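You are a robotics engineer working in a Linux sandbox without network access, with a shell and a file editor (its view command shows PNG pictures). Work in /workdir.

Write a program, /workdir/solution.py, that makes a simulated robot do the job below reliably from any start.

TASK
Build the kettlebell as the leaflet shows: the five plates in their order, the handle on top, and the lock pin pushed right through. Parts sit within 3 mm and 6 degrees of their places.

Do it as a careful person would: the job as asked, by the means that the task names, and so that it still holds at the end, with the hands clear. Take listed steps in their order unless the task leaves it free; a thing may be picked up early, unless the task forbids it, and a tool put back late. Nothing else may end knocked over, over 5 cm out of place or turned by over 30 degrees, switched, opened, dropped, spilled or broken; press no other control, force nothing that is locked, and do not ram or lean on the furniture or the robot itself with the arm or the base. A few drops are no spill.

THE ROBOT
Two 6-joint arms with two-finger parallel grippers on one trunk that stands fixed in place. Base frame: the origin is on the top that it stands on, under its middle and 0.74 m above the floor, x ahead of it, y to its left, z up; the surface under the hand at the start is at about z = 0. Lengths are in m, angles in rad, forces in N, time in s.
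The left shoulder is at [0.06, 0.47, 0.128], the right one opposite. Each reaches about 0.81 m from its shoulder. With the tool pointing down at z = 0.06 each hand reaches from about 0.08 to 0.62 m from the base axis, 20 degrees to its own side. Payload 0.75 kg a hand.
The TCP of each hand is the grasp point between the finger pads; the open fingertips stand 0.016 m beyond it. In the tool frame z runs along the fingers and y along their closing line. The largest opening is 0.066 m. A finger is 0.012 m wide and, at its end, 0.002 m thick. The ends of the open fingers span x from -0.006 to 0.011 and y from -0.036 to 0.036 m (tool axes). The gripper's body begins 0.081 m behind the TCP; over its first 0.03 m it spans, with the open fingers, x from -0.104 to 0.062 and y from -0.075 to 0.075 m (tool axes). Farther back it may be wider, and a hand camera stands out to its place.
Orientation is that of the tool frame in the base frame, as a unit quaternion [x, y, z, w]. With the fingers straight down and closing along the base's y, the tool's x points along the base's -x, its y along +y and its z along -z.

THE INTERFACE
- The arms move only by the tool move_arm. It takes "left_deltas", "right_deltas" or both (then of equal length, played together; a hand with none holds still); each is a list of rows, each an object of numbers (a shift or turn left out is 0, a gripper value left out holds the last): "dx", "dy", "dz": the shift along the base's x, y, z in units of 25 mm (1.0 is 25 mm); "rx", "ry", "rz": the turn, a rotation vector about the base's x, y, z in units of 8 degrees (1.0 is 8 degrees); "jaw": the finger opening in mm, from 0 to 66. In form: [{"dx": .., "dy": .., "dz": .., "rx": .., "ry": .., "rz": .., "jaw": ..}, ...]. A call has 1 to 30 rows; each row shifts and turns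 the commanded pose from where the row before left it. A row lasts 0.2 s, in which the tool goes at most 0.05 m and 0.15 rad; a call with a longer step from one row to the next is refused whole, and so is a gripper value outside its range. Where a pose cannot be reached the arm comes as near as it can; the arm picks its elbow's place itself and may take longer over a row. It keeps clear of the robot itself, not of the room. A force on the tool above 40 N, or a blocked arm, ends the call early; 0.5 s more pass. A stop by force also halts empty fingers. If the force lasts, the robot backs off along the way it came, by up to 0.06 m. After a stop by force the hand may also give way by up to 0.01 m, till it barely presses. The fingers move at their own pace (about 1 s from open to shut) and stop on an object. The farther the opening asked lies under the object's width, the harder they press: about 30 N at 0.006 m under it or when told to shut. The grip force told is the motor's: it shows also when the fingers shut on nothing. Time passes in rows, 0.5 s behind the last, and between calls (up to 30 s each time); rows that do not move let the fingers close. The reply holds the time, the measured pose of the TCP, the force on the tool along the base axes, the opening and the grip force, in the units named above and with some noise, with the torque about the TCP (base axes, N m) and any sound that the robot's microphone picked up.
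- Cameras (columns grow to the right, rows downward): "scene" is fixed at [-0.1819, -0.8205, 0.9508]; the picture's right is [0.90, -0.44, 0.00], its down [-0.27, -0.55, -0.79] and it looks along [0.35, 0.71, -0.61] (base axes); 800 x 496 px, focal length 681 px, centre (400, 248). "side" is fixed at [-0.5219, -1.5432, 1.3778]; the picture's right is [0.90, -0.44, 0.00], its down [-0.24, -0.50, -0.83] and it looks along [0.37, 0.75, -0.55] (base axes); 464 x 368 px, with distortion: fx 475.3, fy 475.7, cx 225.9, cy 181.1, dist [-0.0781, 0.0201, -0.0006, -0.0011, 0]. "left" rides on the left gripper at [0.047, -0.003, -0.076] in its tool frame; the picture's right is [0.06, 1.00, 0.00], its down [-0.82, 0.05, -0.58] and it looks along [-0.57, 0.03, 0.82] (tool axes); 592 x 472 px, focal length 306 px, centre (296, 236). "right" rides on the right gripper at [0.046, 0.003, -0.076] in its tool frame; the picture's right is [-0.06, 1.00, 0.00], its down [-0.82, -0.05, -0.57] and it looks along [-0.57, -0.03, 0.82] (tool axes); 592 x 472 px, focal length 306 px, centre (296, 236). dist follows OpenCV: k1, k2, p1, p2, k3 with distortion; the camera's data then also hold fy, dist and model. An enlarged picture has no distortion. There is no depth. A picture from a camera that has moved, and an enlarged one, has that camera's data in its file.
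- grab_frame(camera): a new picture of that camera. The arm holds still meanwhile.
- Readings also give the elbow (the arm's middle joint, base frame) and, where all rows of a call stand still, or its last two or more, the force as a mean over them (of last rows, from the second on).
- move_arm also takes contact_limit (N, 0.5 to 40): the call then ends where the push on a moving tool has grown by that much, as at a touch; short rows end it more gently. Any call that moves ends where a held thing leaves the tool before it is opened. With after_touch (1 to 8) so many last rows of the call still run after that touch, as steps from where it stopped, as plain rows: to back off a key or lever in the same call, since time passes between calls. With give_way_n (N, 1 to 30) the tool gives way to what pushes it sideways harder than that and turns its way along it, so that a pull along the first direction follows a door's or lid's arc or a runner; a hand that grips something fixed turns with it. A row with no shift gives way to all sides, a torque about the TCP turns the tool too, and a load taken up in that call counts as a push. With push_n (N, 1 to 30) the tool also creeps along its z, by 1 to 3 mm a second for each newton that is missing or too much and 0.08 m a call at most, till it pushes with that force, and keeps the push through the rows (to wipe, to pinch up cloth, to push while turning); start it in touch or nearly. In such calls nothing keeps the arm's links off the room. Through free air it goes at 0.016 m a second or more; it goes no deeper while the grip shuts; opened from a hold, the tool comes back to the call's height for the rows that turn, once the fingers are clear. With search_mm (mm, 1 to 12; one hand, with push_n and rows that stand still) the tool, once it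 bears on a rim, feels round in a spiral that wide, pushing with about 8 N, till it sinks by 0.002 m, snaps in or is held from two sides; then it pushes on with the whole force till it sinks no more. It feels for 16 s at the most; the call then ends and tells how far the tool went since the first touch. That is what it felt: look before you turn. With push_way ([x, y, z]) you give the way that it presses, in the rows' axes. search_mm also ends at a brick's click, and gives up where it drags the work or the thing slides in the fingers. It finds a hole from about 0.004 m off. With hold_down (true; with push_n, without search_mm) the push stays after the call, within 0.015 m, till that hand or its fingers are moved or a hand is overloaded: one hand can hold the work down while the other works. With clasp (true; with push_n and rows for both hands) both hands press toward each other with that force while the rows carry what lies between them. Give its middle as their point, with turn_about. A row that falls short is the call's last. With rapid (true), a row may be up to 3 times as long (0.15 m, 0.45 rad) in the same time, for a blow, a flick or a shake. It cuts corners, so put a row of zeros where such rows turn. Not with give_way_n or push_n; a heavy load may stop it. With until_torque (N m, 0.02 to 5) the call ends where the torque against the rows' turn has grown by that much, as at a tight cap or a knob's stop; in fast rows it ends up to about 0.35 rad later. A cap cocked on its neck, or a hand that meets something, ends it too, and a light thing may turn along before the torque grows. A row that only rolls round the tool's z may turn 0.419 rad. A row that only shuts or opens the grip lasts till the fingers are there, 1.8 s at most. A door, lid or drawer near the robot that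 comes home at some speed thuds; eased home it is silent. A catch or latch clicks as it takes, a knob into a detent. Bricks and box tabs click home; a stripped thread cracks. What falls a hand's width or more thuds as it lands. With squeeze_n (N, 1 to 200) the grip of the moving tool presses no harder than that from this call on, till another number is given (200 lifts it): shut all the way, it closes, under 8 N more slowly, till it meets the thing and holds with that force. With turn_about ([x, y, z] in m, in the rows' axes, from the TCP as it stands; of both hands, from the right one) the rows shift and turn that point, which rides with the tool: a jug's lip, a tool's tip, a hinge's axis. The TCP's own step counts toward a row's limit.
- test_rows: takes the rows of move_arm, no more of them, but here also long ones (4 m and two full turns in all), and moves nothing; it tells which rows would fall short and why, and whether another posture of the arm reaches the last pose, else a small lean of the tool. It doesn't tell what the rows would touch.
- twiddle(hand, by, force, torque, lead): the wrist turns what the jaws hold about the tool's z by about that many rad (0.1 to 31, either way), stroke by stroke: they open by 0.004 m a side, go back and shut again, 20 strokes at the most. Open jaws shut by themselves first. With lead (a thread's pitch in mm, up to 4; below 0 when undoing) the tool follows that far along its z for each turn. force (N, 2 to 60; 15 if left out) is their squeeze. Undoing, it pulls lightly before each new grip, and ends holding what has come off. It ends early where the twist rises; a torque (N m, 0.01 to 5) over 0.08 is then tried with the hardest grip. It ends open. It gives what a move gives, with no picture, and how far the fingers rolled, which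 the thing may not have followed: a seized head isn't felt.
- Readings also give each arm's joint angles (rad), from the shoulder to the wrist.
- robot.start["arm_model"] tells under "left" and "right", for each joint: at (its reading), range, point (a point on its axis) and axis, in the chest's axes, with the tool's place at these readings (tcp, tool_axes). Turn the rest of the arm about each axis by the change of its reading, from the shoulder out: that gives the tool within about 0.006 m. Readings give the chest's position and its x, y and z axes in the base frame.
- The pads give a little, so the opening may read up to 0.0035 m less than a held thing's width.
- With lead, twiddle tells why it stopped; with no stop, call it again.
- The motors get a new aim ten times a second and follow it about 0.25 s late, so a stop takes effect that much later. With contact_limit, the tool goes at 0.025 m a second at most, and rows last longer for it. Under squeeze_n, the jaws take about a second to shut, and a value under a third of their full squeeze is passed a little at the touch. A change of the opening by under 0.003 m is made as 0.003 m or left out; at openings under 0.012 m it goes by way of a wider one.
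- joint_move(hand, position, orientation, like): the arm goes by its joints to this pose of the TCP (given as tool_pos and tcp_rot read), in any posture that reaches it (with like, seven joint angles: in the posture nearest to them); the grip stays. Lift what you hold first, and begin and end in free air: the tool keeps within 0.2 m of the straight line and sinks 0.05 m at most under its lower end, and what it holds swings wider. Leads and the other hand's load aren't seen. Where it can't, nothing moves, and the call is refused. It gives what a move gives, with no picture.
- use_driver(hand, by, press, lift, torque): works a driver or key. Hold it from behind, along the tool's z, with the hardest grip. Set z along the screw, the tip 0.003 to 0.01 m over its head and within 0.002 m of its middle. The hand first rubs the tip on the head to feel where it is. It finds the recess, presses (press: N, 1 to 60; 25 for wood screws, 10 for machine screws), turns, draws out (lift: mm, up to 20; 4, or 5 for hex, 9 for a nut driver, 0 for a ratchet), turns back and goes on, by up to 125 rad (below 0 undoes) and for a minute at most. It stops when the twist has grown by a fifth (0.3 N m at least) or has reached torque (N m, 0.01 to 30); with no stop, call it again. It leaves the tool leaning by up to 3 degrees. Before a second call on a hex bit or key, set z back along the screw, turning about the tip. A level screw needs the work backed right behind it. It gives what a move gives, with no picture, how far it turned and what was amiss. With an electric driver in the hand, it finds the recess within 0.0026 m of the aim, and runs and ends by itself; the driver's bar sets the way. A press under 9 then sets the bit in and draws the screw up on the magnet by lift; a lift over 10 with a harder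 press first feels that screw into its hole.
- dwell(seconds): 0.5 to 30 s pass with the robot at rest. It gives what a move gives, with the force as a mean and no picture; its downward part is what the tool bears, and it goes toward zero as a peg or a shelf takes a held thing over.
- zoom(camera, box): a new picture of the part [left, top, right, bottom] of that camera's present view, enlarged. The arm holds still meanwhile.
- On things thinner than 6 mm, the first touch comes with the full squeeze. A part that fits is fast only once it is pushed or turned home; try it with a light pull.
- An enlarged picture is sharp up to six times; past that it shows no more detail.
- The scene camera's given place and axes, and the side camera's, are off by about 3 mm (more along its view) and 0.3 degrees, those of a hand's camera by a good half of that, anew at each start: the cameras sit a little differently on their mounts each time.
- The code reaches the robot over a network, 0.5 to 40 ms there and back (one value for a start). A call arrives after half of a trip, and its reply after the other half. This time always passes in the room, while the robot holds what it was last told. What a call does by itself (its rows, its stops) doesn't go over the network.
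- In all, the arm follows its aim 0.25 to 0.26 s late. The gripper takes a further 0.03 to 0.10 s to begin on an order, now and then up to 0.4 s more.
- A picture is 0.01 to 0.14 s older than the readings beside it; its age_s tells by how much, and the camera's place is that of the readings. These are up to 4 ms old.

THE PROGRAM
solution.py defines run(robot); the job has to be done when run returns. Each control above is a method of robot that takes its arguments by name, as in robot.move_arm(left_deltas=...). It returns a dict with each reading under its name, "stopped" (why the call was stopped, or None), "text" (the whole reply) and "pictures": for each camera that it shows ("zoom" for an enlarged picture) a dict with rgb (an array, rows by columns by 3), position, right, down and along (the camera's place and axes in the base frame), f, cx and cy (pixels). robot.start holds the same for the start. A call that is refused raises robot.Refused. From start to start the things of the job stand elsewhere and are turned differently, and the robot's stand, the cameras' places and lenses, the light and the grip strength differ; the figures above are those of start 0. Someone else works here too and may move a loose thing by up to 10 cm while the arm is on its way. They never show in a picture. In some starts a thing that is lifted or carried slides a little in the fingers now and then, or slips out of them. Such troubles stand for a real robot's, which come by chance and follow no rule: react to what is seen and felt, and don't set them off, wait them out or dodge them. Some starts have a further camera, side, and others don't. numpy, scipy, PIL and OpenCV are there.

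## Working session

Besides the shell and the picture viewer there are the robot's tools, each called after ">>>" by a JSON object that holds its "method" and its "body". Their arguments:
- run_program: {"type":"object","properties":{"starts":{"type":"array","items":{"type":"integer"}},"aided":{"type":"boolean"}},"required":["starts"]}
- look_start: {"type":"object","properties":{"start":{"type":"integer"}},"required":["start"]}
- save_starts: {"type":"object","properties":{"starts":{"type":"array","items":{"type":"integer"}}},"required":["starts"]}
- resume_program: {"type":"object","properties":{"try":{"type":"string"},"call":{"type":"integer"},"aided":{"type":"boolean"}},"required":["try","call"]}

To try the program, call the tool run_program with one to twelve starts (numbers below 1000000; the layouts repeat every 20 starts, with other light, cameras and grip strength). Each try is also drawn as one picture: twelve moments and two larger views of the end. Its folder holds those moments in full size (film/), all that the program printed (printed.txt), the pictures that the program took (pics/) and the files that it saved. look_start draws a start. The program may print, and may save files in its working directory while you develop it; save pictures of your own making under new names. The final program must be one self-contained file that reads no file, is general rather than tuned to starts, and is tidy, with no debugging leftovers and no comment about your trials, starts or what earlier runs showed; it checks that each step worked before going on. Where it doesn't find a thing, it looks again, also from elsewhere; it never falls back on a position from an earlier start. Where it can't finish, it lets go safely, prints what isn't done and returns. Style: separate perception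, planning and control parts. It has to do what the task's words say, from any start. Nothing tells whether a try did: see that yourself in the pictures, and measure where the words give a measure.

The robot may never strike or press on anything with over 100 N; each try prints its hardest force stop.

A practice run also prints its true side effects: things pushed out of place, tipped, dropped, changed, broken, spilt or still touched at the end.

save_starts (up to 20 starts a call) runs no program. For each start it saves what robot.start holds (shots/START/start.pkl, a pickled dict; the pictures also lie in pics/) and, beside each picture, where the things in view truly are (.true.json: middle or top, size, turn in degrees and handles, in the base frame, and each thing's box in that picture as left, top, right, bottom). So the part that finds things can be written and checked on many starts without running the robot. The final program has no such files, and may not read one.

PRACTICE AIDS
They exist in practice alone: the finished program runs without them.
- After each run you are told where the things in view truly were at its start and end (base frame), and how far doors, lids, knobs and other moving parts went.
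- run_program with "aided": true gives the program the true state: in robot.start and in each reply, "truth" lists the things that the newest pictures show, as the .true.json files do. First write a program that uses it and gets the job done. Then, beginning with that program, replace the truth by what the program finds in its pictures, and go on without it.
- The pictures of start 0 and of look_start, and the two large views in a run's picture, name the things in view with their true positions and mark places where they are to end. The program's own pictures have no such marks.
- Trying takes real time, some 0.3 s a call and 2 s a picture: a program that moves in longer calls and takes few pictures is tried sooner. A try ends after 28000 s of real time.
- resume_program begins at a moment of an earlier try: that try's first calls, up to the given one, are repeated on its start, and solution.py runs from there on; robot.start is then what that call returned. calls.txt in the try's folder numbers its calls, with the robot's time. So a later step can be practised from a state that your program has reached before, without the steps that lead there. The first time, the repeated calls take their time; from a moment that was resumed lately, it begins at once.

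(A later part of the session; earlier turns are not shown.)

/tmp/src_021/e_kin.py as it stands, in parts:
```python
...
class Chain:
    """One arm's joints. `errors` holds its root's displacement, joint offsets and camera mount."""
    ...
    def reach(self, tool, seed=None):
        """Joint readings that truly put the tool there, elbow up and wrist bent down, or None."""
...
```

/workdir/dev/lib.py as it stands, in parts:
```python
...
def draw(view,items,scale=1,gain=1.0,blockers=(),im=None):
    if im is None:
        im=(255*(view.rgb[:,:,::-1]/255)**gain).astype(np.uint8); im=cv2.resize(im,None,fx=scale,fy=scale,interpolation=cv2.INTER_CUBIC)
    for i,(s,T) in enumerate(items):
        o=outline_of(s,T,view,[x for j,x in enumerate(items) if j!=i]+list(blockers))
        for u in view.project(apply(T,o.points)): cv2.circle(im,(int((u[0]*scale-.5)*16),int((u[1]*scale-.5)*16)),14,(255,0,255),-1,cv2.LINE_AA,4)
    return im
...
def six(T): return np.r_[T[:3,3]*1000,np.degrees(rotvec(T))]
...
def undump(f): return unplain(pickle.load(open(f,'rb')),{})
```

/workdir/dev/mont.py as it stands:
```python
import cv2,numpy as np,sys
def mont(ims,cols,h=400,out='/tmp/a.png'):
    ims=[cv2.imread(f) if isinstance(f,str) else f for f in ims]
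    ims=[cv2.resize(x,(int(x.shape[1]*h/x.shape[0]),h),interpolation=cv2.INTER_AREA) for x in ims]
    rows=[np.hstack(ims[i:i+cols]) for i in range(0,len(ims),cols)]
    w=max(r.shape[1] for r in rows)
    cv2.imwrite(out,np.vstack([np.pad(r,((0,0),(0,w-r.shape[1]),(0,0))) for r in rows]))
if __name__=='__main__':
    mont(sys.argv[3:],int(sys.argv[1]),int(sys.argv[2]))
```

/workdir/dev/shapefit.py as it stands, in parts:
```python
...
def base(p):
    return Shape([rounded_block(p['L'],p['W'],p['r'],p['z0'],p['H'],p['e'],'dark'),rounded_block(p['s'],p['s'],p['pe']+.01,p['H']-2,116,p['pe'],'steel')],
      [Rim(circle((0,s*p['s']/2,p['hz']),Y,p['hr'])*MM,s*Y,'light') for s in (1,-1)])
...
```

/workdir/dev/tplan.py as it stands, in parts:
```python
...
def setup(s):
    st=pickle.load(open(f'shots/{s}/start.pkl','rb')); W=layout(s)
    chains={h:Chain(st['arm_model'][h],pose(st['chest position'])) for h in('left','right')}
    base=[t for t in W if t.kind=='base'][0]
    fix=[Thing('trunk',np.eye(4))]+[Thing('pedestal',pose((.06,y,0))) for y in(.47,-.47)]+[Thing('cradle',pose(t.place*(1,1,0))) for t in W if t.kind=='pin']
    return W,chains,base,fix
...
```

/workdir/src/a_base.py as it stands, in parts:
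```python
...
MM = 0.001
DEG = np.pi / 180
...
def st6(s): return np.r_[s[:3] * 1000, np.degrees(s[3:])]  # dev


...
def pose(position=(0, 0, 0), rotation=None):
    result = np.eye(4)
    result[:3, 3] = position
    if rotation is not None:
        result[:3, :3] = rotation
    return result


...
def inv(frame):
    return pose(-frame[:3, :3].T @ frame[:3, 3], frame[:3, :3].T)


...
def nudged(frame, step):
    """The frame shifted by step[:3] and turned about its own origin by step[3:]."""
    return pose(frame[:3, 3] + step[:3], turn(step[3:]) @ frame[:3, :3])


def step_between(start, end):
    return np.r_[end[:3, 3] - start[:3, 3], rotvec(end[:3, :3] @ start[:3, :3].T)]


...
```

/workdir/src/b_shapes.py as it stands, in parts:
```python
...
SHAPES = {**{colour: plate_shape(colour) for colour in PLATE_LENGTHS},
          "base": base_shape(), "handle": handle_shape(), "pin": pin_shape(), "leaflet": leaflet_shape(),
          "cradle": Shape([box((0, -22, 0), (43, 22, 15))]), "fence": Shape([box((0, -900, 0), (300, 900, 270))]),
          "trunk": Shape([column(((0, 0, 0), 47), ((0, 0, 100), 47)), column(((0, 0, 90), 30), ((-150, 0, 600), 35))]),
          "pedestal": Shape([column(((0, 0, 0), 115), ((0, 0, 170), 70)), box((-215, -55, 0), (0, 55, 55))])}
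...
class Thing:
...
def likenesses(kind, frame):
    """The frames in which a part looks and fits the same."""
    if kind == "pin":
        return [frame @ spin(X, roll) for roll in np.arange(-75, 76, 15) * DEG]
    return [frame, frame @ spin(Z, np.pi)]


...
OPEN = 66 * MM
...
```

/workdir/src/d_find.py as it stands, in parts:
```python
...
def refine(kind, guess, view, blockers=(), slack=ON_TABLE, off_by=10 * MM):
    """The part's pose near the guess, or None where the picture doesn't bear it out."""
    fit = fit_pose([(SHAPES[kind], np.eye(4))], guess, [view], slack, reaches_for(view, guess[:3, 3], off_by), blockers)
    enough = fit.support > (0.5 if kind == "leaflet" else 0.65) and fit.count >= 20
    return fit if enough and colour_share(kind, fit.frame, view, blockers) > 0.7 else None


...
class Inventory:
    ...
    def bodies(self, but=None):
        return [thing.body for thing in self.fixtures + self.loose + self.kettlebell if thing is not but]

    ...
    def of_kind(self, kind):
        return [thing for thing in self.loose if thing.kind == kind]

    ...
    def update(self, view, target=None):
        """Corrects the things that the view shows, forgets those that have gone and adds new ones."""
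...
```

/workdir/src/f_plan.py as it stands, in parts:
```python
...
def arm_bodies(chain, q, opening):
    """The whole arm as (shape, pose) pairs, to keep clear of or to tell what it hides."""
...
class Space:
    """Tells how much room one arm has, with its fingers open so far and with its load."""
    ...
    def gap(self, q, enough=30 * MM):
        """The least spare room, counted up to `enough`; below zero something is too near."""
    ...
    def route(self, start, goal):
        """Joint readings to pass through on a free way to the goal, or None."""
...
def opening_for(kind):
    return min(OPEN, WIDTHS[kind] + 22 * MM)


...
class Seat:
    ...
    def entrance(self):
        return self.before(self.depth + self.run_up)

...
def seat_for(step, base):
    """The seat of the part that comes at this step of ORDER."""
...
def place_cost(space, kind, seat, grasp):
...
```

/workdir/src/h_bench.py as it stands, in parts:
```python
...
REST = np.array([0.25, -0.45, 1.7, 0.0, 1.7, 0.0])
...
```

>>> {"method": "run_program", "body": {"starts": [7,0,12]}}

```text
start 7: the program ran to its end; ended at 963 s after 457 calls; force stops 0; side effects: none; picture: runs/025_start7/film.png
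truly, at the start (base frame, m): teal weight plate middle [0.057, 0.202, 0.007], turned 96.0 degrees; yellow weight plate middle [0.21, -0.118, 0.007], turned 104.0 degrees; red weight plate middle [0.283, 0.36, 0.007], turned 159.0 degrees; yellow weight plate middle [0.257, 0.21, 0.007], turned -14.0 degrees; teal weight plate middle [0.021, -0.165, 0.007], turned 87.0 degrees; kettlebell handle middle [0.38, -0.166, 0.06], turned -101.0 degrees; lock pin middle [0.182, -0.25, 0.021], turned -90.0 degrees; kettlebell base middle [0.196, 0.08, 0.058], turned -90.0 degrees; leaflet middle [0.51, 0.22, 0.133], turned -80.0 degrees
truly, at the end (base frame, m): teal weight plate middle [0.196, 0.08, 0.029], turned -90.0 degrees; yellow weight plate middle [0.196, 0.08, 0.068], turned -90.0 degrees; red weight plate middle [0.196, 0.08, 0.055], turned 90.0 degrees; yellow weight plate middle [0.197, 0.079, 0.042], turned -90.0 degrees; teal weight plate middle [0.197, 0.08, 0.081], turned 90.0 degrees; kettlebell handle middle [0.197, 0.08, 0.147], turned -90.0 degrees; lock pin middle [0.185, 0.08, 0.101], turned -91.0 degrees; leaflet middle [0.51, 0.22, 0.133], turned -80.0 degrees
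Setback: the teal part isn't where it was.
Setback: the red part doesn't sit right.
The kettlebell is built.

start 0: the program ran to its end; ended at 993 s after 470 calls; force stops 0; side effects: none; picture: runs/025_start0/film.png
truly, at the start (base frame, m): teal weight plate middle [0.207, 0.142, 0.007], turned -44.0 degrees; yellow weight plate middle [0.327, -0.07, 0.007], turned -118.0 degrees; red weight plate middle [0.49, 0.383, 0.007], turned -165.0 degrees; yellow weight plate middle [0.229, 0.35, 0.007], turned 178.0 degrees; teal weight plate middle [0.165, 0.0, 0.007], turned 24.0 degrees; kettlebell handle middle [0.477, -0.054, 0.06], turned -100.0 degrees; lock pin middle [0.332, -0.2, 0.021], turned -90.0 degrees; kettlebell base middle [0.346, 0.13, 0.058], turned -90.0 degrees; leaflet middle [0.694, 0.149, 0.133], turned -89.0 degrees
truly, at the end (base frame, m): teal weight plate middle [0.346, 0.13, 0.029], turned -90.0 degrees; yellow weight plate middle [0.346, 0.131, 0.068], turned -90.0 degrees; red weight plate middle [0.346, 0.13, 0.055], turned 90.0 degrees; yellow weight plate middle [0.346, 0.13, 0.042], turned 90.0 degrees; teal weight plate middle [0.346, 0.13, 0.081], turned 90.0 degrees; kettlebell handle middle [0.346, 0.131, 0.147], turned -93.0 degrees; lock pin middle [0.335, 0.131, 0.101], turned -91.0 degrees; kettlebell base middle [0.346, 0.13, 0.058], turned -90.0 degrees
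Setback: the teal part isn't where it was.
Setback: the kettlebell isn't where it was.
The kettlebell is built.

start 12: the program ran to its end; ended at 1692 s after 682 calls; force stops 0; side effects: none; picture: runs/025_start12/film.png
truly, at the start (base frame, m): teal weight plate middle [0.259, 0.311, 0.007], turned 72.0 degrees; yellow weight plate middle [0.363, -0.017, 0.007], turned -102.0 degrees; red weight plate middle [0.488, 0.354, 0.007], turned 31.0 degrees; yellow weight plate middle [0.361, 0.418, 0.007], turned -96.0 degrees; teal weight plate middle [0.167, 0.054, 0.007], turned -13.0 degrees; kettlebell handle middle [0.533, 0.022, 0.06], turned 105.0 degrees; lock pin middle [0.332, -0.2, 0.021], turned -90.0 degrees; kettlebell base middle [0.346, 0.13, 0.058], turned -90.0 degrees
truly, at the end (base frame, m): teal weight plate middle [0.346, 0.13, 0.081], turned 90.0 degrees; yellow weight plate middle [0.346, 0.13, 0.042], turned -89.0 degrees; red weight plate middle [0.346, 0.13, 0.055], turned -90.0 degrees; yellow weight plate middle [0.346, 0.13, 0.068], turned -90.0 degrees; teal weight plate middle [0.346, 0.13, 0.029], turned 90.0 degrees; kettlebell handle middle [0.347, 0.129, 0.147], turned 90.0 degrees; lock pin middle [0.335, 0.13, 0.101], turned -89.0 degrees; kettlebell base middle [0.346, 0.13, 0.058], turned -90.0 degrees
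Setback: the yellow part slipped out of the left hand.
Setback: the yellow part isn't where it was.
Setback: the red part slipped out of the left hand.
Setback: the red part slipped out of the left hand.
Setback: the yellow part slipped out of the left hand.
Setback: no hand can take the yellow part as it lies.
Setback: the teal part slipped out of the left hand.
Setback: the right arm finds no free way.
The kettlebell is built.
```

```bash
cd /workdir; grep -B12 -A8 "SETBACK: the red part doesn" runs/025_start7/out.txt | grep -v dump | cut -c1-200; echo ------; grep -B10 -A5 "SETBACK: the kettlebell isn" runs/025_start0/out.txt | cut -c1-200; echo -----; grep SEATED runs/025_*/out.txt
```

```text
    in 22 -46 [ 0.3  0.1 -3.7  0.6  0.3  0.1] [-0.7 -4.  -1.7] 0.0558
    in 12 -56 [-0.5  0.1 -5.6  0.2  0.2 -0. ] [ 0.9 -6.2 -1.4] 0.0558
    in 8 -60 [-0.4  0.3 -2.7  0.2  0.   0.1] [  3.3 -10.1  -4. ] 0.0558
    in 4 -64 [-0.4  0.2 -0.1 -0.   0.1  0.1] [ 0.6 -7.3 -5.4] 0.0558
    in 0 -68 [-0.6  0.2  1.   0.1  0.2 -0. ] [-0.3 -1.1 13.8] 0.0558
      anchor 0.95 57 [ 0.5 -0.5  0.8 -0.   0.1  0. ]
      sight red 1.00 149 [ 0.8 -0.5 -0.1  0.7 -0.3 -0.1] sd [1.  1.1 1.  0.5 0.8 0.3]
      anchor 0.96 229 [ 0.1 -0.5  0.5  0.2  0.2  0.2]
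      sight red 0.81 203 [ 1.  -5.8  3.6 -2.   0.1  0.3] sd [0.2 0.8 0.5 0.2 0.3 0.2]
  SEATED red [ 1.  -3.4  3.  -0.9  0.1  0.1]
SETBACK: the red part doesn't sit right.
    kettlebell 1 [(array([-0.3,  0.4,  0.7, -0. , -0.2, -0. ]), 0.75, 86), (array([-0.5,  0.5,  0.9, -0. , -0.2, -0. ]), 0.75, 86), (array([ -10.3, -173.6,   -1.4,    0.7,    0.1,   18.4]), 0.35, 44)]
    kettlebell 2 [(array([ 0.4, -0.7,  0.6,  0.1, -0. , -0. ]), 0.75, 275), (array([  12.2, -211.4,   -3.8,   -0.1,    0.5,   13.4]), 0.2, 59), (array([   2.5, -156. ,    0.3,    0.3,    0.3,    7.2])
      anchor 0.91 80 [ 0.2 -0.3  0.6  0.  -0.1 -0.1]
      sight red 0.94 77 [-2.7  4.4  4.1  0.8 -4.   0.6] sd [0.6 1.3 1.5 0.7 1.7 0.6]
      anchor 1.00 73 [ 0.1 -0.2  0.5 -0.1 -0.  -0. ]
      sight red 0.92 77 [-1.4 -3.7  2.   1.5 -1.3 -0.4] sd [0.5 1.4 1.6 0.8 1.9 0.5]
------
    in 18 -46 [ 0.1 -0.   0.3  0.1 -0.2 -0.1] [-3.5 -9.3  0.8] 0.0206
    in 8 -56 [-0.1 -0.1  0.4 -0.1 -0.4 -0.3] [ -3.2 -10.9  -1.6] 0.0206
    in 4 -60 [ 0.8  0.1  0.6  0.3 -0.2 -0.4] [-2.9 -6.2  0.2] 0.0206
    in 0 -64 [-1.2  0.   0.4  0.2 -0.3 -0.1] [ -4.1 -11.9   0.2] 0.0206
    in -4 -68 [-5.1  0.4  0.5  0.2 -0.  -0. ] [ -8.1 -14.1   1.7] 0.0205
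    in -8 -72 [-9.1  0.8  0.7 -0.   0.3 -0.1] [-11.5 -19.    2. ] 0.0206
    in -12 -76 [-13.4   1.9   0.2   0.1   1.2  -0. ] [-15.5 -24.7   4.6] 0.0206
    in -16 -80 [-17.3   2.5   0.   -0.    1.3  -0.3] [-18.7 -27.3   4.1] 0.0206
   dump sight_127
      anchor 0.31 38 [-0.3 -0.   0.4  0.3 -0.2 -0.5]
SETBACK: the kettlebell isn't where it was.
    kettlebell 1 [(array([ 0. , -0.5,  0.2, -0.1, -0.2, -3.2]), 0.82, 140), (array([-0. , -0.5,  0.3, -0.1, -0.2, -3.2]), 0.82, 140), (array([ 114.6, -215.5,   -0.4,    0. ,    0.1,  -66.1]), 0.37, 10
    kettlebell 2 [(array([ 0.3,  0.8, -0.7,  0.1,  0. ,  1. ]), 0.76, 462), (array([ 0.3,  0.8, -0.7,  0.1,  0. ,  1. ]), 0.76, 462), (array([ 7.6, 13.8,  4.6,  0.3, -0.4,  4.3]), 0.25, 137)]
   dump sight_128
      anchor 0.98 129 [ 0.6 -0.7 -1.1  0.  -0.  -0.4]
      sight pin 0.81 21 [-0.8  0.4 -0.3 -0.  -0.1 -0.1] sd [0.7 0.8 0.8 0.5 0.5 0.5]
-----
runs/025_start0/out.txt:  SEATED teal [ 0.5 -0.5  0.3  0.1  0.   0. ]
runs/025_start0/out.txt:  SEATED yellow [ 0.5 -0.7  0.4  0.2  0.1 -0.2]
runs/025_start0/out.txt:  SEATED red [ 0.4 -0.6  0.5  0.   0.2 -0.1]
runs/025_start0/out.txt:  SEATED yellow [0.3 0.3 0.1 0.3 0.3 0.2]
runs/025_start0/out.txt:  SEATED teal [0.2 0.1 0.  0.1 0.2 0.1]
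runs/025_start0/out.txt:  SEATED handle [ 1.2 -0.   0.  -0.1 -0.2 -0.3]
runs/025_start0/out.txt:  SEATED pin [-0.6 -0.  -0.8 -0.  -0.1  0. ]
runs/025_start12/out.txt:  SEATED teal [-0.4  0.1  0.2  0.3  0.1  0.1]
runs/025_start12/out.txt:  SEATED yellow [0.3 0.1 0.3 0.1 0.1 0.9]
runs/025_start12/out.txt:  SEATED red [-0.5  0.5  0.4  0.1  0.2 -0.2]
runs/025_start12/out.txt:  SEATED yellow [ 0.1 -0.1  0.2  0.2  0.1  0.1]
runs/025_start12/out.txt:  SEATED teal [-0.1  0.6 -0.1  0.2  0.1  0. ]
runs/025_start12/out.txt:  SEATED handle [ 0.8  0.6  0.1  0.  -0.1  0.9]
runs/025_start12/out.txt:  SEATED pin [-1.1 -0.2 -0.6  0.  -0.3  0.3]
runs/025_start7/out.txt:  SEATED teal [-0.3  0.1  0.4  0.3 -1.4 -0.1]
runs/025_start7/out.txt:  SEATED yellow [ 0.5 -0.8  0.5  0.3  0.  -0. ]
runs/025_start7/out.txt:  SEATED red [ 1.  -3.4  3.  -0.9  0.1  0.1]
runs/025_start7/out.txt:  SEATED red [-0.6 -0.4 -1.4  1.2 -4.2  0.1]
runs/025_start7/out.txt:  SEATED yellow [-0.3  0.9  0.4 -0.1  0.4 -0.1]
runs/025_start7/out.txt:  SEATED teal [ 0.3 -0.3 -0.1 -0.2  0.  -0. ]
runs/025_start7/out.txt:  SEATED handle [ 0.2 -1.  -0.5 -0.2 -0.  -0.1]
runs/025_start7/out.txt:  SEATED pin [-1.5  0.7 -0.5  0.  -0.1 -0.3]
```

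```bash
cd /workdir && grep -v "down \|dump\| in \|anchor\|sight \|gauge\|kettlebell [12]" runs/025_start12/out.txt | cut -c1-260 | head -120
```

```text
    misfits [1.6 1.9 1.2 2.3 0.9 1.5 1.4 1.9 0.6 1.5 1.3 0.8 1.3]
    misfits [1.6 1.9 1.2 2.3 0.9 1.5 1.4 1.7 0.8 1.7 1.3 0.9 1.5 0.9]
    misfits [1.7 1.9 1.3 2.3 0.9 1.5 1.4 1.8 0.8 1.6 1.3 0.8 1.6 0.9]
bearings [344.  130.3   0.    0.    0.   90. ] [ 3.5  2.6 -0.5] [('leaflet', array([611. , 298.7,   0.2,  -0.3]), np.float64(21.0)), ('pin', array([ 314.4, -199.1,   16.6,   12.5]), np.float64(18.0)), ('teal', array([258. , 312.3,   0.2,  72.2]), np.float64(5.
STEP 0 teal
  plan left 0.38 source [163.3  55.4   0.1  -0.2   0.  166.9] grasp [ -1.4   0.   19.7   0.  172.    0. ] seat [344.  130.3  22.    0.    0.  -90. ] pull None
    hover (array([ 1.9, -1.8,  0.1,  0.2,  0. ,  0.1]), 1.0, 128)
    hover (array([ 0.3,  0.3, -0.8, -0.2, -0.2, -0.1]), 1.0, 153)
    hover (array([-0.2, -0.1,  0.9, -0.2,  0.1, -0. ]), 1.0, 191)
    grip 0.0557 [-0.3  4.5  5.4]
  SEATED teal [-0.4  0.1  0.2  0.3  0.1  0.1]
STEP 1 yellow
  inspect yellow [361.4 420.5   0.1   0.2   0.1  83.7] [(array([362.3, -16.7,   0.1,   0.1,   0.1,  78.1]), np.float64(8.0)), (array([358.6, 418.7,   0.7,   1.3,   1.2,  83.8]), np.float64(5.0))]
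  plan left 0.34 source [358.6 418.7   0.7   1.3   1.2  83.8] grasp [  0.   0.  19.   0. 180.   0.] seat [344.  130.3  35.    0.    0.  -90. ] pull None
    hover (array([-0.4, -0.5, -0.7, -0.4, -1.7,  0. ]), 1.0, 128)
    hover (array([ 0.1, -0.5,  0.5,  0.4,  0.1,  0. ]), 1.0, 159)
    hover (array([-0.3, -0.1,  0.1, -0.1, -0.1, -0. ]), 1.0, 201)
    grip 0.0557 [-1.8 -1.1  8.9]
      at [ 50.   15.   80.9   0.2  80.4 -38.9] to [ 50.   15.9  80.7   0.3  80.9 -39.1] n 8 [array([-0.4,  0.9,  5. ,  0.2, -5.4, -1.2]), array([-0.5, -2.1,  2.7,  0.1, -3.3, -0.7]), array([-0.5, -2.3,  1.6,  0.1, -2. , -0.7]), array([-0.5, -2.5,  0.5,  0.1, -
SETBACK: the yellow part slipped out of the left hand.
  recover [344.  130.3   0.    0.    0.   90. ] [(array([362.3, -16.7,   0.1,   0.1,   0.1,  78.1]), np.float64(8.0)), (array([350.4,  24.6,  19. ,   7.7,  18. , -85.9]), np.float64(11.0))]
  inspect yellow [350.4  24.6  19.    7.7  18.  -85.9] [(array([362.3, -16.7,   0.1,   0.1,   0.1,  78.1]), np.float64(8.0)), (array([470.3, 100.3,  37.8, -19.4,  32.5,  44.8]), np.float64(6.0))]
  plan left 1.1 source [ 470.3  100.3   37.8  -39.8  -23.8 -127.9] grasp [-35.   -2.   21.4   0.  179.8   9.4] seat None pull [-0.  0.  0.]
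    hover None
SETBACK: the yellow part isn't where it was.
  recover [344.  130.3   0.    0.    0.   90. ] [(array([492.6, 167. ,  36.3,  72.2,  26.2,  57.6]), np.float64(10.0)), (array([362.1, -16.5,   4.7,   7.9,   4.7,  78.9]), np.float64(5.0))]
  inspect yellow [492.6 167.   36.3  72.2  26.2  57.6] [(array([362.1, -16.5,   4.7,   7.9,   4.7,  78.9]), np.float64(5.0)), (array([517.7, 147.7,   0.5,  -0.6,  -0.4,  40.2]), np.float64(5.0))]
  plan left 1.05 source [362.1 -16.5   4.7   7.9   4.7  78.9] grasp [   5.3    0.    20.    -0.  -148.    -0. ] seat [344.  130.3  35.    0.    0.   90. ] pull None
    hover (array([-1.3,  0. , -4.1, -4.1, -9.3, -0.8]), 1.0, 160)
    hover (array([ 0.3, -0.3,  0.5,  0.8,  1.3, -0.1]), 1.0, 175)
    hover (array([-0.1,  0.2, -0. ,  0.1, -0.6, -0. ]), 1.0, 213)
    grip 0.0557 [-5.4  7.   1.7]
  SEATED yellow [0.3 0.1 0.3 0.1 0.1 0.9]
STEP 2 red
  plan left 0.34 source [486.  356.8   0.2  -0.1  -0.1  30.5] grasp [  0.   0.  19.   0. 180.   0.] seat [344.  130.3  48.    0.    0.  -90. ] pull None
    hover (array([-1.4, -1.8, -0.2,  0.2,  0.1,  0.1]), 1.0, 138)
    hover (array([ 0. , -0.1,  0.3, -0.1, -0. , -0. ]), 1.0, 169)
    hover (array([-0.4,  0. ,  0.3, -0.1,  0.1, -0. ]), 1.0, 207)
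    grip 0.0557 [-3.8 -0.7  5.9]
      at [15.2 21.7 91.9 -0.2 65.4 46.2] to [15.4 21.7 92.1 -0.6 65.8 47.2] n 5 [array([-0.4,  3.9,  3.4,  1.3, -7.1, -1.1]), array([-0.4, -0.2,  1.5,  1.4, -4. , -1.2]), array([-0.4, -1.8,  0.2,  1.4, -1.1, -1.2])]
SETBACK: the red part slipped out of the left hand.
  recover [344.  130.3   0.    0.    0.   90. ] [(array([464.9, 347.3,  15.6,  -6.7,  11.7,  26.3]), np.float64(8.0))]
  inspect red [464.9 347.3  15.6  -6.7  11.7  26.3] [(array([ 486.6,  356. ,    5.6,    4.1,  -16.6, -150.6]), np.float64(5.0))]
  plan left 1.06 source [ 486.6  356.     5.6    4.1  -16.6 -150.6] grasp [   6.4    0.    19.4   -0.  -140.    -0. ] seat [344.  130.3  48.    0.    0.   90. ] pull None
    hover (array([-2.2,  1.5, -5. , 11.1,  6.2, -0.1]), 1.0, 140)
  plan left 0.34 source [484.3 357.5   0.6   0.1   0.3  28.5] grasp [  0.   0.  19.   0. 180.   0.] seat [344.  130.3  48.    0.    0.  -90. ] pull None
    hover (array([-1.6,  0.3, -0.4,  0.1, -0.2,  0.1]), 1.0, 133)
    hover (array([-0. , -0.2,  0.5, -0.1, -0.1,  0. ]), 1.0, 173)
    hover (array([-0.3,  0.3, -0.1, -0.2, -0. ,  0. ]), 1.0, 207)
    grip 0.0557 [ 2.8 -2.1 11.7]
      at [15.1 21.1 93.  -0.5 65.1 45.5] to [15.1 20.9 93.4 -0.2 64.8 45.1] n 5 [array([ 0.5,  2.7,  5.5, -0.5, -9.5, -0.7]), array([ 0.5, -1.3,  3.5, -0.5, -6.2, -0.4]), array([ 0.5, -2.8,  2.2, -0.6, -3.3, -0.3])]
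SETBACK: the red part slipped out of the left hand.
  recover [344.  130.3   0.    0.    0.   90. ] [(array([483.8, 357.9,   1.1,  -2.3,  -0.6,  28.6]), np.float64(9.0))]
  inspect red [483.8 357.9   1.1  -2.3  -0.6  28.6] [(array([477.2, 360.8,   9.1,  15.4,   6.3,  28.2]), np.float64(4.0))]
  plan left 0.36 source [477.2 360.8   9.1  15.4   6.3  28.2] grasp [  0.   0.  19.   0. 180.   0.] seat [344.  130.3  48.    0.    0.  -90. ] pull None
    hover (array([  2.6,  -0.7,  -9.6, -13.5,  -9.7,   0.7]), 1.0, 136)
  plan left 0.36 source [479.9 360.2  -0.5  -0.3   0.2  29.1] grasp [  0.   0.  19.   0. 180.   0.] seat [344.  130.3  48.    0.    0.  -90. ] pull None
    hover (array([-0.3, -0.8,  0.6,  0.6,  0. ,  0.2]), 1.0, 133)
    hover (array([-0.1, -0.4, -0. , -0.2, -0.2, -0. ]), 1.0, 167)
    hover (array([-0.5,  0. ,  0.4, -0.1,  0. ,  0. ]), 1.0, 211)
    grip 0.0557 [2.9 0.5 9.1]
  SEATED red [-0.5  0.5  0.4  0.1  0.2 -0.2]
STEP 3 yellow
  plan left 1.05 source [ 517.7  147.7    0.5    0.5   -0.8 -139.8] grasp [-35.   -2.   21.4   0.  179.8   9.4] seat None pull [-0.  0.  0.]
    hover (array([-0. , -0.1, -0.7,  1. ,  0.4,  0. ]), 0.95, 147)
    hover (array([-0.4, -0.4,  0.4, -0.1, -0.1, -0. ]), 0.93, 171)
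    hover (array([-0.1,  0.2,  0. , -0.3,  0. , -0. ]), 0.89, 193)
    grip 0.0563 [-11.3   7.4   0.4]
  inspect yellow [ 491.4  189.6    0.5    0.4   -0.2 -139. ] [(array([492.5, 189.2,   1.3,   1.3,  -0.5,  41.4]), np.float64(4.0))]
  plan left 0.38 source [ 492.5  189.2    1.3    0.7    1.6 -138.6] grasp [  0.   0.  19.   0. 180.   0.] seat [344.  130.3  61.    0.    0.  -90. ] pull None
    hover (array([-0.1,  0.2, -1.2, -1. ,  0.2, -0.9]), 1.0, 130)
    hover (array([ 0.4,  0.2,  0.2, -0.2, -0.1,  0.1]), 1.0, 159)
    hover (array([ 0. ,  0.3,  0. , -0.1, -0.1, -0. ]), 1.0, 204)
    grip 0.0557 [0.2 0.5 6.2]
      at [ 44.8  20.6  72.6  -0.9  83.9 -61. ] to [ 50.8  16.8  81.1  -1.3  80.8 -38.1] n 31 [array([-10.9,  11.4,  -3.7,  -0.9, -10.2, -43.5]), array([-10.9,  11.2,  -4.4,  -0.9,  -9.4, -43.5]), array([-10.9,  10.8,  -6.8,  -0.8,  -6.6, -43.5]), array([-10.9,
SETBACK: the yellow part slipped out of the left hand.
  recover [344.  130.3   0.    0.    0.   90. ] [(array([421.7, 157.3,   2.3,  -3. ,   0.8, -91.1]), np.float64(8.0))]
  plan left 0.85 source [421.7 157.3   2.3  -3.    0.8 -91.1] grasp [ -2.6   2.1  22.5  -1.1 164.8  -8.6] seat None pull [0. 0. 0.]
    hover (array([ -3.9, -11.4,  -1.7,   1.3,  -2.9,   0.1]), 0.91, 140)
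SETBACK: no hand can take the yellow part as it lies.
  recover [344.  130.3   0.    0.    0.   90. ] [(array([422.1, 157.3,   2.5,  -3.3,   1.1, -91.2]), np.float64(8.0))]
  inspect yellow [422.1 157.3   2.5  -3.3   1.1 -91.2] [(array([418. , 143.6,   4.6,   3.2,   6.4,  88. ]), np.float64(5.0))]
  plan left 0.76 source [418.  143.6   4.6  -6.5   3.2 -91.8] grasp [  0.    2.   21.4   0.  179.8  -9.4] seat None pull [0. 0. 0.]
    hover (array([-0. ,  2.4, -3.8,  2. , -7. ,  1. ]), 1.0, 125)
    hover (array([ 0.2, -0.5, -0.2, -0.1,  0.5, -0.1]), 1.0, 158)
    hover (array([ 0.4,  0. , -0.1,  0.1, -0. ,  0.1]), 1.0, 177)
    grip 0.0563 [-2.7  5.   2.9]
  inspect yellow [437.3 148.2  -0.   -0.3   0.7 -92.9] [(array([437.7, 147.2,   4.4,   5.9,   7. ,  87. ]), np.float64(5.0))]
  plan left 0.37 source [437.7 147.2   4.4   5.9   7.   87. ] grasp [  0.   0.  19.   0. 180.   0.] seat [344.  130.3  61.    0.    0.  -90. ] pull None
    hover (array([-0.6, -0.5, -4.3,  0.3, -8.6,  0.4]), 1.0, 135)
    hover (array([ 0.5,  0. ,  0.3,  0.1,  0.6, -0.2]), 1.0, 159)
    hover (array([ 0.3, -1. ,  0.3, -0.1, -0.4,  0.2]), 1.0, 200)
    grip 0.0557 [-3.5  2.3  3.8]
  SEATED yellow [ 0.1 -0.1  0.2  0.2  0.1  0.1]
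STEP 4 teal
  plan left 0.35 source [ 257.6  313.     1.9    1.3    1.9 -107.5] grasp [  0.   0.  19.   0. 180.   0.] seat [344.  130.3  74.    0.    0.  -90. ] pull None
    hover (array([ 0.2, -0.7, -2.1, -2.1,  0.5, -0.5]), 1.0, 121)
    hover (array([ 0.1, -0. ,  0.7,  0.1, -0.3,  0. ]), 1.0, 153)
    hover (array([-0.1,  0.3, -0.1,  0.1, -0.2,  0. ]), 1.0, 191)
    grip 0.0557 [ 0.7 -0.4 11.1]
      at [ 38.9 -15.1 125.7  -0.7  69.  -68.8] to [ 50.4  17.2  80.2  -0.6  82.1 -38.8] n 34 [array([ -0.2,   4.5,   8.1,   0. , -13.9,  -0.3]), array([ -0.2,   4.1,   7.6,   0.1, -13.1,  -0.3]), array([ -0.2,   3.2,   6.1,   0.1, -10.7,  -0.3]), array([-0.2, 
SETBACK: the teal part slipped out of the left hand.
  recover [344.  130.3   0.    0.    0.   90. ] [(array([252.9, 302.3,   3. ,   4.7,   2.4,  87.5]), np.float64(4.0))]
  plan left 0.36 source [252.9 302.3   3.   -2.4   4.7 -92.4] grasp [  0.   0.  19.   0. 180.   0.] seat [344.  130.3  74.    0.    0.  -90. ] pull None
    hover (array([ 0.7, -0.4, -2.8, -2. , -4.8, -0.5]), 1.0, 123)
    hover (array([ 0.1, -0.1,  0.3,  0.5,  0.6, -0. ]), 1.0, 154)
    hover (array([ 0.1,  0. ,  0. , -0. , -0.2,  0.1]), 1.0, 189)
    grip 0.0557 [-0.5 -0.7  7.3]
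  SEATED teal [-0.1  0.6 -0.1  0.2  0.1  0. ]
STEP 5 handle
  inspect handle [532.2  23.4   0.   -0.   -0.1 104.7] [(array([547.6,  18.3,   0.1,   0.2,   0.1,  85.1]), np.float64(5.0))]
  plan left 2.5 source [547.6  18.3   0.1   0.2   0.1  85.1] grasp [   4.3    1.6  106.9  -24.  -114.3   41.6] seat [344.  130.3  87.    0.    0.   90. ] pull None
    hover (array([-0.7, -0.9, -0.6, -0.1, -0.3, -0.1]), 0.94, 150)
    hover (array([-0. , -2.7, -0.6, -0.2, -0.1, -0.3]), 0.96, 155)
    hover (array([-0.7,  1.4,  0.1, -0.4,  0.3, -0.4]), 0.95, 143)
    grip 0.0244 [-9.   6.1  1.7]
  SEATED handle [ 0.8  0.6  0.1  0.  -0.1  0.9]
STEP 6 pin
  inspect pin [ 314.4 -199.1   16.6    1.4  -13.    12.5] [(array([ 314.1, -200.2,   16.6,   -0.2,  -13. ,   -2.2]), np.float64(5.0))]
  plan right 0.47 source [ 314.1 -200.2   16.6   -0.2  -13.    -2.2] grasp [-21.8   0.    6.9   0.  140.    0. ] seat [316.  130.2 101.   30.    0.    0. ] pull None
```

```bash
cd /workdir && grep -n "dump update\|dump inspect\|SETBACK\|  recover\|  inspect" runs/025_start12/out.txt | cut -c1-110; grep -B6 -A6 "no free way" runs/025_start12/out.txt | cut -c1-220; grep -B8 "SETBACK: the red part doesn" runs/025_start7/out.txt | grep dump
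```

```text
64:   dump inspect_012
65:  inspect yellow [361.4 420.5   0.1   0.2   0.1  83.7] [(array([362.3, -16.7,   0.1,   0.1,   0.1,  78.1]),
137:SETBACK: the yellow part slipped out of the left hand.
224:   dump update_053
225:   dump update_054
226:  recover [344.  130.3   0.    0.    0.   90. ] [(array([362.3, -16.7,   0.1,   0.1,   0.1,  78.1]), np.fl
227:   dump inspect_055
228:  inspect yellow [350.4  24.6  19.    7.7  18.  -85.9] [(array([362.3, -16.7,   0.1,   0.1,   0.1,  78.1])
232:SETBACK: the yellow part isn't where it was.
319:   dump update_085
320:   dump update_086
321:  recover [344.  130.3   0.    0.    0.   90. ] [(array([492.6, 167. ,  36.3,  72.2,  26.2,  57.6]), np.fl
322:   dump inspect_087
323:  inspect yellow [492.6 167.   36.3  72.2  26.2  57.6] [(array([362.1, -16.5,   4.7,   7.9,   4.7,  78.9])
419:SETBACK: the red part slipped out of the left hand.
494:   dump update_129
495:   dump update_130
496:  recover [344.  130.3   0.    0.    0.   90. ] [(array([464.9, 347.3,  15.6,  -6.7,  11.7,  26.3]), np.fl
497:   dump inspect_131
498:  inspect red [464.9 347.3  15.6  -6.7  11.7  26.3] [(array([ 486.6,  356. ,    5.6,    4.1,  -16.6, -150.
517:SETBACK: the red part slipped out of the left hand.
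592:   dump update_160
593:   dump update_161
594:  recover [344.  130.3   0.    0.    0.   90. ] [(array([483.8, 357.9,   1.1,  -2.3,  -0.6,  28.6]), np.fl
595:   dump inspect_162
596:  inspect red [483.8 357.9   1.1  -2.3  -0.6  28.6] [(array([477.2, 360.8,   9.1,  15.4,   6.3,  28.2]), n
669:   dump inspect_177
670:  inspect yellow [ 491.4  189.6    0.5    0.4   -0.2 -139. ] [(array([492.5, 189.2,   1.3,   1.3,  -0.5,  
689:SETBACK: the yellow part slipped out of the left hand.
752:   dump update_202
753:   dump update_203
754:  recover [344.  130.3   0.    0.    0.   90. ] [(array([421.7, 157.3,   2.3,  -3. ,   0.8, -91.1]), np.fl
758:SETBACK: no hand can take the yellow part as it lies.
821:   dump update_225
822:   dump update_226
823:  recover [344.  130.3   0.    0.    0.   90. ] [(array([422.1, 157.3,   2.5,  -3.3,   1.1, -91.2]), np.fl
824:   dump inspect_227
825:  inspect yellow [422.1 157.3   2.5  -3.3   1.1 -91.2] [(array([418. , 143.6,   4.6,   3.2,   6.4,  88. ])
839:   dump inspect_231
840:  inspect yellow [437.3 148.2  -0.   -0.3   0.7 -92.9] [(array([437.7, 147.2,   4.4,   5.9,   7. ,  87. ])
915:SETBACK: the teal part slipped out of the left hand.
960:   dump update_260
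961:   dump update_261
962:  recover [344.  130.3   0.    0.    0.   90. ] [(array([252.9, 302.3,   3. ,   4.7,   2.4,  87.5]), np.fl
1014:   dump inspect_272
1015:  inspect handle [532.2  23.4   0.   -0.   -0.1 104.7] [(array([547.6,  18.3,   0.1,   0.2,   0.1,  85.1]
1071:   dump inspect_283
1072:  inspect pin [ 314.4 -199.1   16.6    1.4  -13.    12.5] [(array([ 314.1, -200.2,   16.6,   -0.2,  -13. 
1089:SETBACK: the right arm finds no free way.
1112:   dump inspect_290
1113:  inspect pin [321.6   1.6  11.5   0.    6.2   0.2] [(array([323.1,   1.2,  12.2,   1.6,   7.9,   0.9]), 
   dump hover_286
    hover (array([-0.3, -0.1,  0.4, -4.5, -0.1, -0.9]), 0.85, 90)
    grip 0.0204 [-2.8 -5.   3.4]
   dump sight_287
      sight pin 0.91 42 [-2.2  0.7 -0.2  0.1  2.  -1.2] sd [1.2 1.  1.  3.3 0.6 0.8]
    gauge [-2.2  0.7 -0.2  0.1  2.  -1.2]
SETBACK: the right arm finds no free way.
    kettlebell 1 [(array([ 0.3,  1.2, -1.9,  0.1, -0.1,  0.8]), 0.83, 182), (array([ 0.2,  1.1, -1.8,  0.1, -0.1,  0.8]), 0.83, 182), (array([238.3, -86.4,  -0.5,  -0. ,   0.1, -40.7]), 0.47, 35)]
    kettlebell 1 [(array([-0.4, -0.9, -0.2,  0.2,  0.2,  0.2]), 0.89, 230), (array([-0.4, -0.9, -0.2,  0.2,  0.2,  0.2]), 0.89, 230), (array([-27.9,  90.7,   3.9,  -0. ,  -0.7, -35.2]), 0.12, 35)]
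   dump sight_288
      sight pin 1.00 54 [ 1.4  0.4 -1.4  1.3 -1.4  0.2] sd [1.1 1.  1.1 2.6 0.7 1.8]
    gauge [ 1.4  0.4 -1.4  1.3 -1.4  0.2]
    in 46 46 [ 0.  -1.6 -0.3  0.1  0.2  0. ] [1.  2.3 2.9] 0.0202
   dump sight_070
   dump sight_071
```

```bash
cd /workdir && cat > dev/t7.py <<'EOF'
exec(open('/workdir/dev/lib.py').read())
ims=[]
thing,view,kb,others,anch,tool,exp=undump('runs/025_start7/sight_071.pkl')
fit=refine(thing.kind,exp[0],view,[o.body for o in others],exp[1],4*MM); print(fit.support,st6(step_between(exp[0],fit.frame)))
im=draw(view,[(SHAPES[thing.kind],fit.frame)],1.5,0.8,[o.body for o in others]); cv2.imwrite('/tmp/b0.png',im)
for k,n in enumerate(('inspect_055','inspect_131','inspect_162')):
    view,I,thing=undump(f'runs/025_start12/{n}.pkl')
    I.update(view,thing)
    print(n,[(six(t.frame)) for t in I.of_kind(thing.kind)])
    im=draw(view,[t.body for t in I.of_kind(thing.kind)],1.5,0.8); cv2.imwrite(f'/tmp/b{k+1}.png',im)
EOF
export OMP_NUM_THREADS=1; python3 dev/t7.py && python3 dev/mont.py 2 700 /tmp/b0.png /tmp/b1.png /tmp/b2.png /tmp/b3.png; sed -n 1070,1090p runs/025_start12/out.txt | cut -c1-200; sed -n 1112,1125p runs/025_start12/out.txt | cut -c1-200
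```

```text
0.812 [ 1.24 -6.53  4.08 -1.88  0.27  0.44]
inspect_055 [array([362.27, -16.74,   0.11,   0.05,   0.14,  78.13]), array([470.28, 100.33,  37.84, -19.42,  32.5 ,  44.83])]
inspect_131 [array([ 486.57,  355.99,    5.6 ,    4.09,  -16.62, -150.58])]
inspect_162 [array([477.25, 360.83,   9.13,  15.37,   6.26,  28.24])]
STEP 6 pin
   dump inspect_283
  inspect pin [ 314.4 -199.1   16.6    1.4  -13.    12.5] [(array([ 314.1, -200.2,   16.6,   -0.2,  -13. ,   -2.2]), np.float64(5.0))]
  plan right 0.47 source [ 314.1 -200.2   16.6   -0.2  -13.    -2.2] grasp [-21.8   0.    6.9   0.  140.    0. ] seat [316.  130.2 101.   30.    0.    0. ] pull None
   dump hover_284
    hover (array([-0.3,  0.3,  0. , -2.4, -0.1,  1.6]), 1.0, 94)
    down 45 [-1.4 -4.1 -3.5 -0.5  0.6  0.1] [-0.9 -5.6  2.6]
    down 28 [-1.5  0.9 -0.4 -0.3  0.4  0.6] [-2.6 -4.7  2. ]
   dump hover_285
    hover (array([-0.2,  0.1, -0.1,  0.8, -0. ,  0.3]), 0.98, 107)
    down 14 [ 0.4  0.1  0.   0.2 -0.2 -0.3] [-0.2  1.9  2.7]
    down 5 [ 0.2  0.3 -0.4  0.  -0.   0.1] [-2.3 -4.7  2.4]
    down 0 [-0.3  0.   0.1  0.  -0.1  0.2] [-2.4 -4.4  3. ]
   dump hover_286
    hover (array([-0.3, -0.1,  0.4, -4.5, -0.1, -0.9]), 0.85, 90)
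    grip 0.0204 [-2.8 -5.   3.4]
   dump sight_287
      sight pin 0.91 42 [-2.2  0.7 -0.2  0.1  2.  -1.2] sd [1.2 1.  1.  3.3 0.6 0.8]
    gauge [-2.2  0.7 -0.2  0.1  2.  -1.2]
SETBACK: the right arm finds no free way.
    kettlebell 1 [(array([ 0.3,  1.2, -1.9,  0.1, -0.1,  0.8]), 0.83, 182), (array([ 0.2,  1.1, -1.8,  0.1, -0.1,  0.8]), 0.83, 182), (array([238.3, -86.4,  -0.5,  -0. ,   0.1, -40.7]), 0.47, 35)]
   dump inspect_290
  inspect pin [321.6   1.6  11.5   0.    6.2   0.2] [(array([323.1,   1.2,  12.2,   1.6,   7.9,   0.9]), np.float64(5.0))]
  plan left 0.37 source [323.1   1.2  12.2   1.6   7.9   0.9] grasp [ -21.8    0.     6.9 -169.1    0.   -61.6] seat [316.  130.2 101.   15.    0.    0. ] pull None
   dump hover_291
    hover (array([-0.7, -0.3, -2.4, -3.3, -5. , -0.6]), 0.88, 92)
    down 45 [ 0.   0.1 -0.5 -0.1  0.6  0.3] [-0.5 -1.1  1.8]
    down 28 [-0.4  1.4  0.1 -0.2 -0.2 -0. ] [ 1.2 -1.9  2.7]
   dump hover_292
    hover (array([-0.6,  0.1,  1. , -2.9, -0.1, -0.1]), 0.95, 124)
    down 14 [-0.8  3.4 -4.6  0.9  0.1 -0.3] [ 0.5 -2.6  2.2]
    down 5 [-1.1  0.7 -0.9  0.3 -0.1  0.4] [-2.   6.6  1.9]
    down 0 [ 1.5 -1.5  1.3 -0.2 -0.3 -0.2] [-2.3  5.1  1.7]
   dump hover_293
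    hover (array([ 0. ,  0.2,  1.6,  3.4, -2.4,  0.3]), 0.87, 145)
```

View /tmp/a.png

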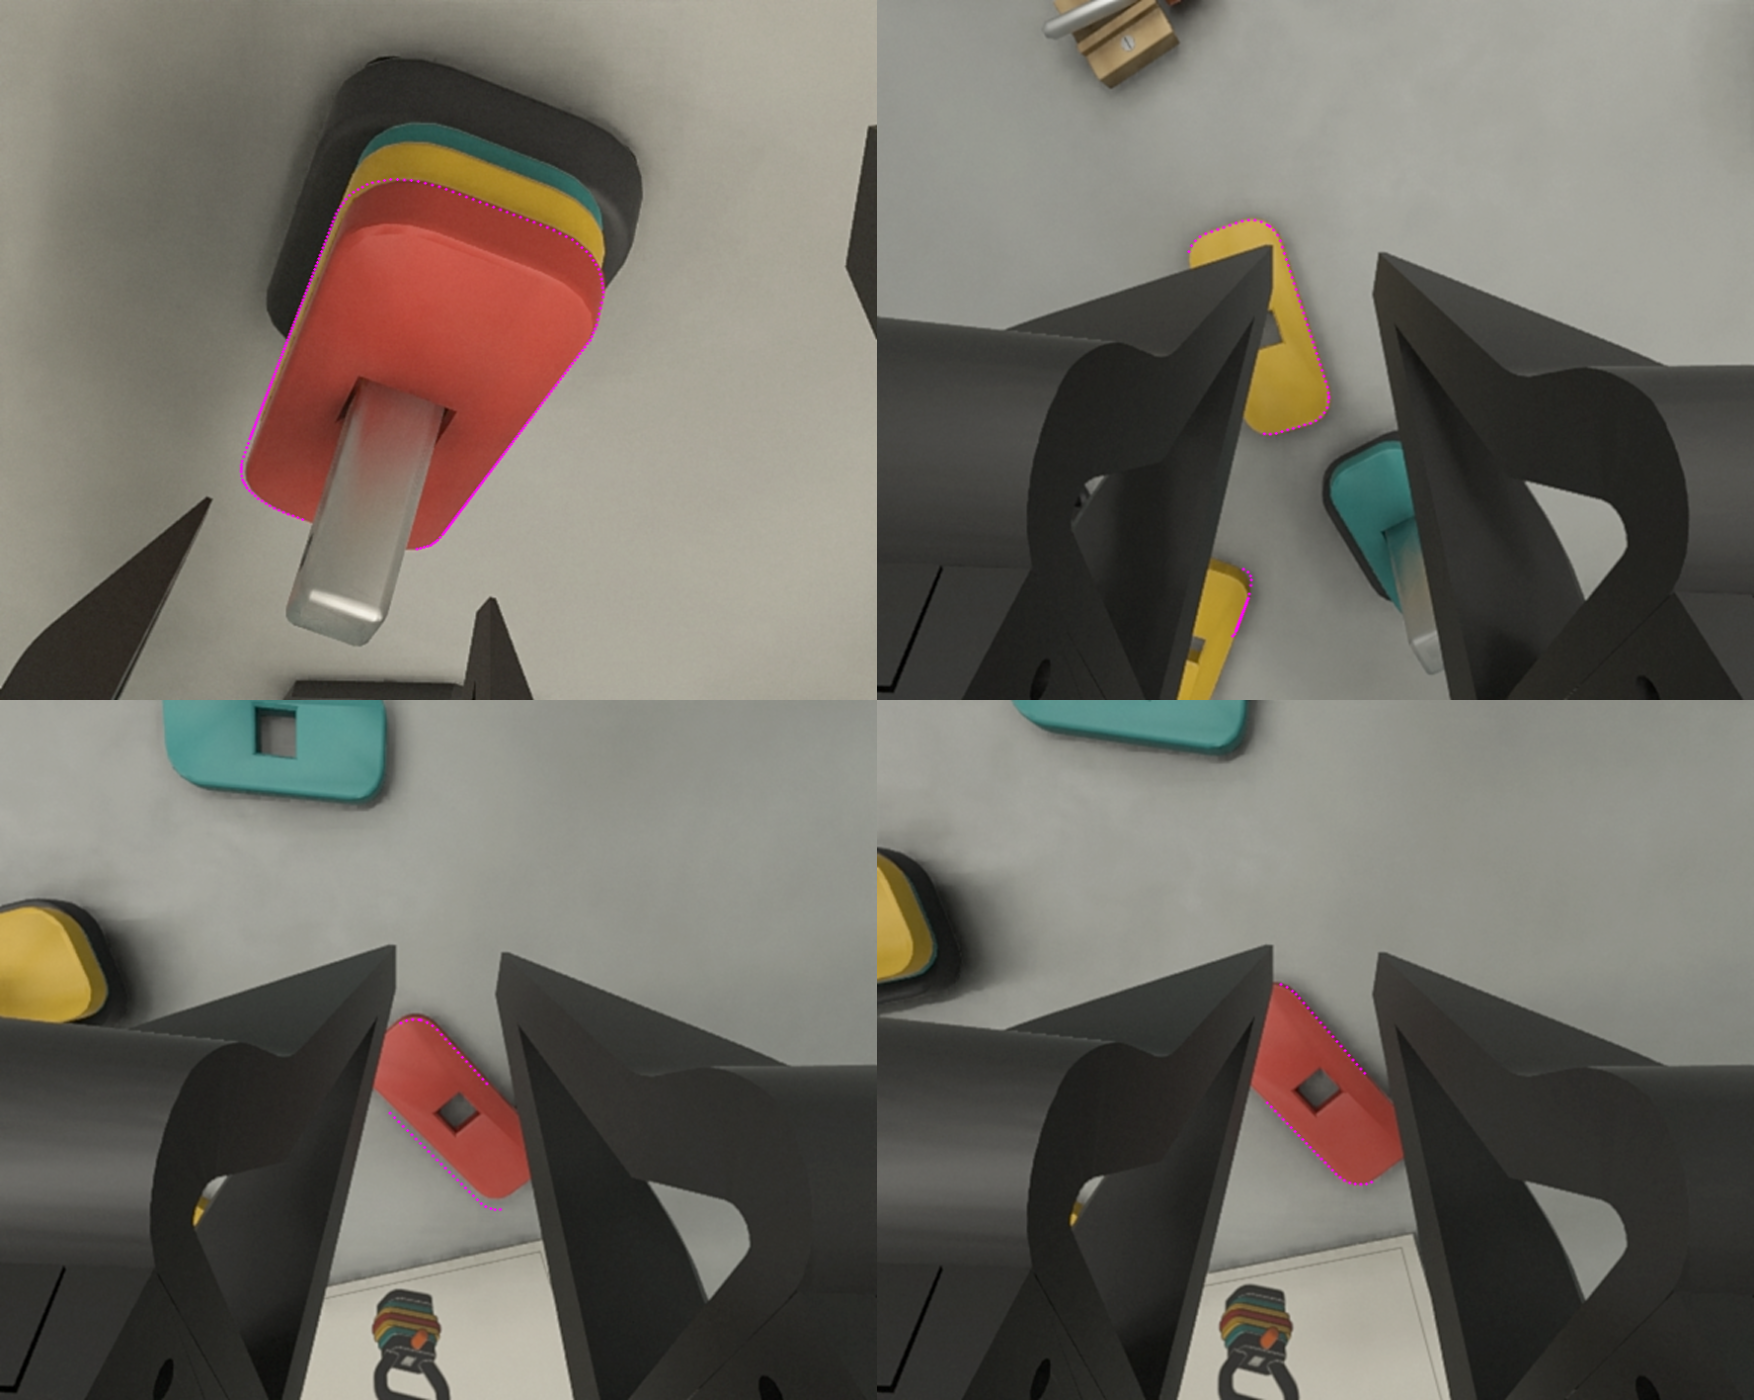

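```bash
cd /workdir && cat > dev/t8.py <<'EOF'
exec(open('/workdir/dev/lib.py').read())
st=pickle.load(open('shots/12/start.pkl','rb'))
chains={h:Chain(st['arm_model'][h],pose(st['chest position'])) for h in('left','right')}
thing,view,kb,others,anch,tool,exp=undump('runs/025_start12/sight_287.pkl')
I=undump('runs/025_start12/inspect_283.pkl')[1]; I.loose=[t for t in I.loose if t.kind!='pin']
print([(t.kind,six(t.frame)) for t in I.loose+I.fixtures])
fr=nudged(thing.frame,np.r_[np.array([-2.2,.7,-.2])*MM,np.array([.1,2,-1.2])*DEG])
load=Thing('pin',inv(tool)@fr); c=chains['right']; q=c.reach(tool)
ob=I.bodies()+arm_bodies(chains['left'],REST,OPEN)
seat=seat_for(6,I.base.frame); sp=Space(c,ob,opening_for('pin')); sp2=Space(c,ob,0.0204,load)
for f in likenesses('pin',seat.frame):
    s=replace(seat,frame=f); cost=place_cost(sp,'pin',s,inv(load.frame))
    if np.isfinite(cost):
        g=c.reach(s.entrance@inv(load.frame)); r=sp2.route(q,g)
        print(round(cost,3),g/DEG,'gaps',sp2.gap(q)*1000,sp2.gap(g)*1000,r is not None)
print(q/DEG)
EOF
export OMP_NUM_THREADS=1; python3 dev/t8.py
```

```text
[('leaflet', array([611.04, 298.68,   0.23,  -0.01,   0.06,  -0.26])), ('trunk', array([0., 0., 0., 0., 0., 0.])), ('pedestal', array([ 59.9, 470. ,   0. ,   0. ,   0. ,   0. ])), ('pedestal', array([  59.9, -470. ,    0. ,    0. ,    0. ,    0. ])), ('cradle', array([ 314.38, -199.15,    0.  ,    0.  ,    0.  ,   12.59]))]
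0.272 [ 87.13  44.11  56.9  -46.32  64.89 108.87] gaps 30.0 12.00015068055296 True
0.184 [ 86.92  37.42  72.96 -58.08  49.41 131.46] gaps 30.0 12.000000858286477 False
0.283 [ 86.74  34.37  84.31 -79.47  40.23 162.12] gaps 30.0 12.000000099375765 False
0.612 [  86.59   34.49   91.81 -105.89   40.72 -162.73] gaps 30.0 8.308489594218544 False
[ 74.94   7.33 134.31 -73.29  54.27 129.55]
```

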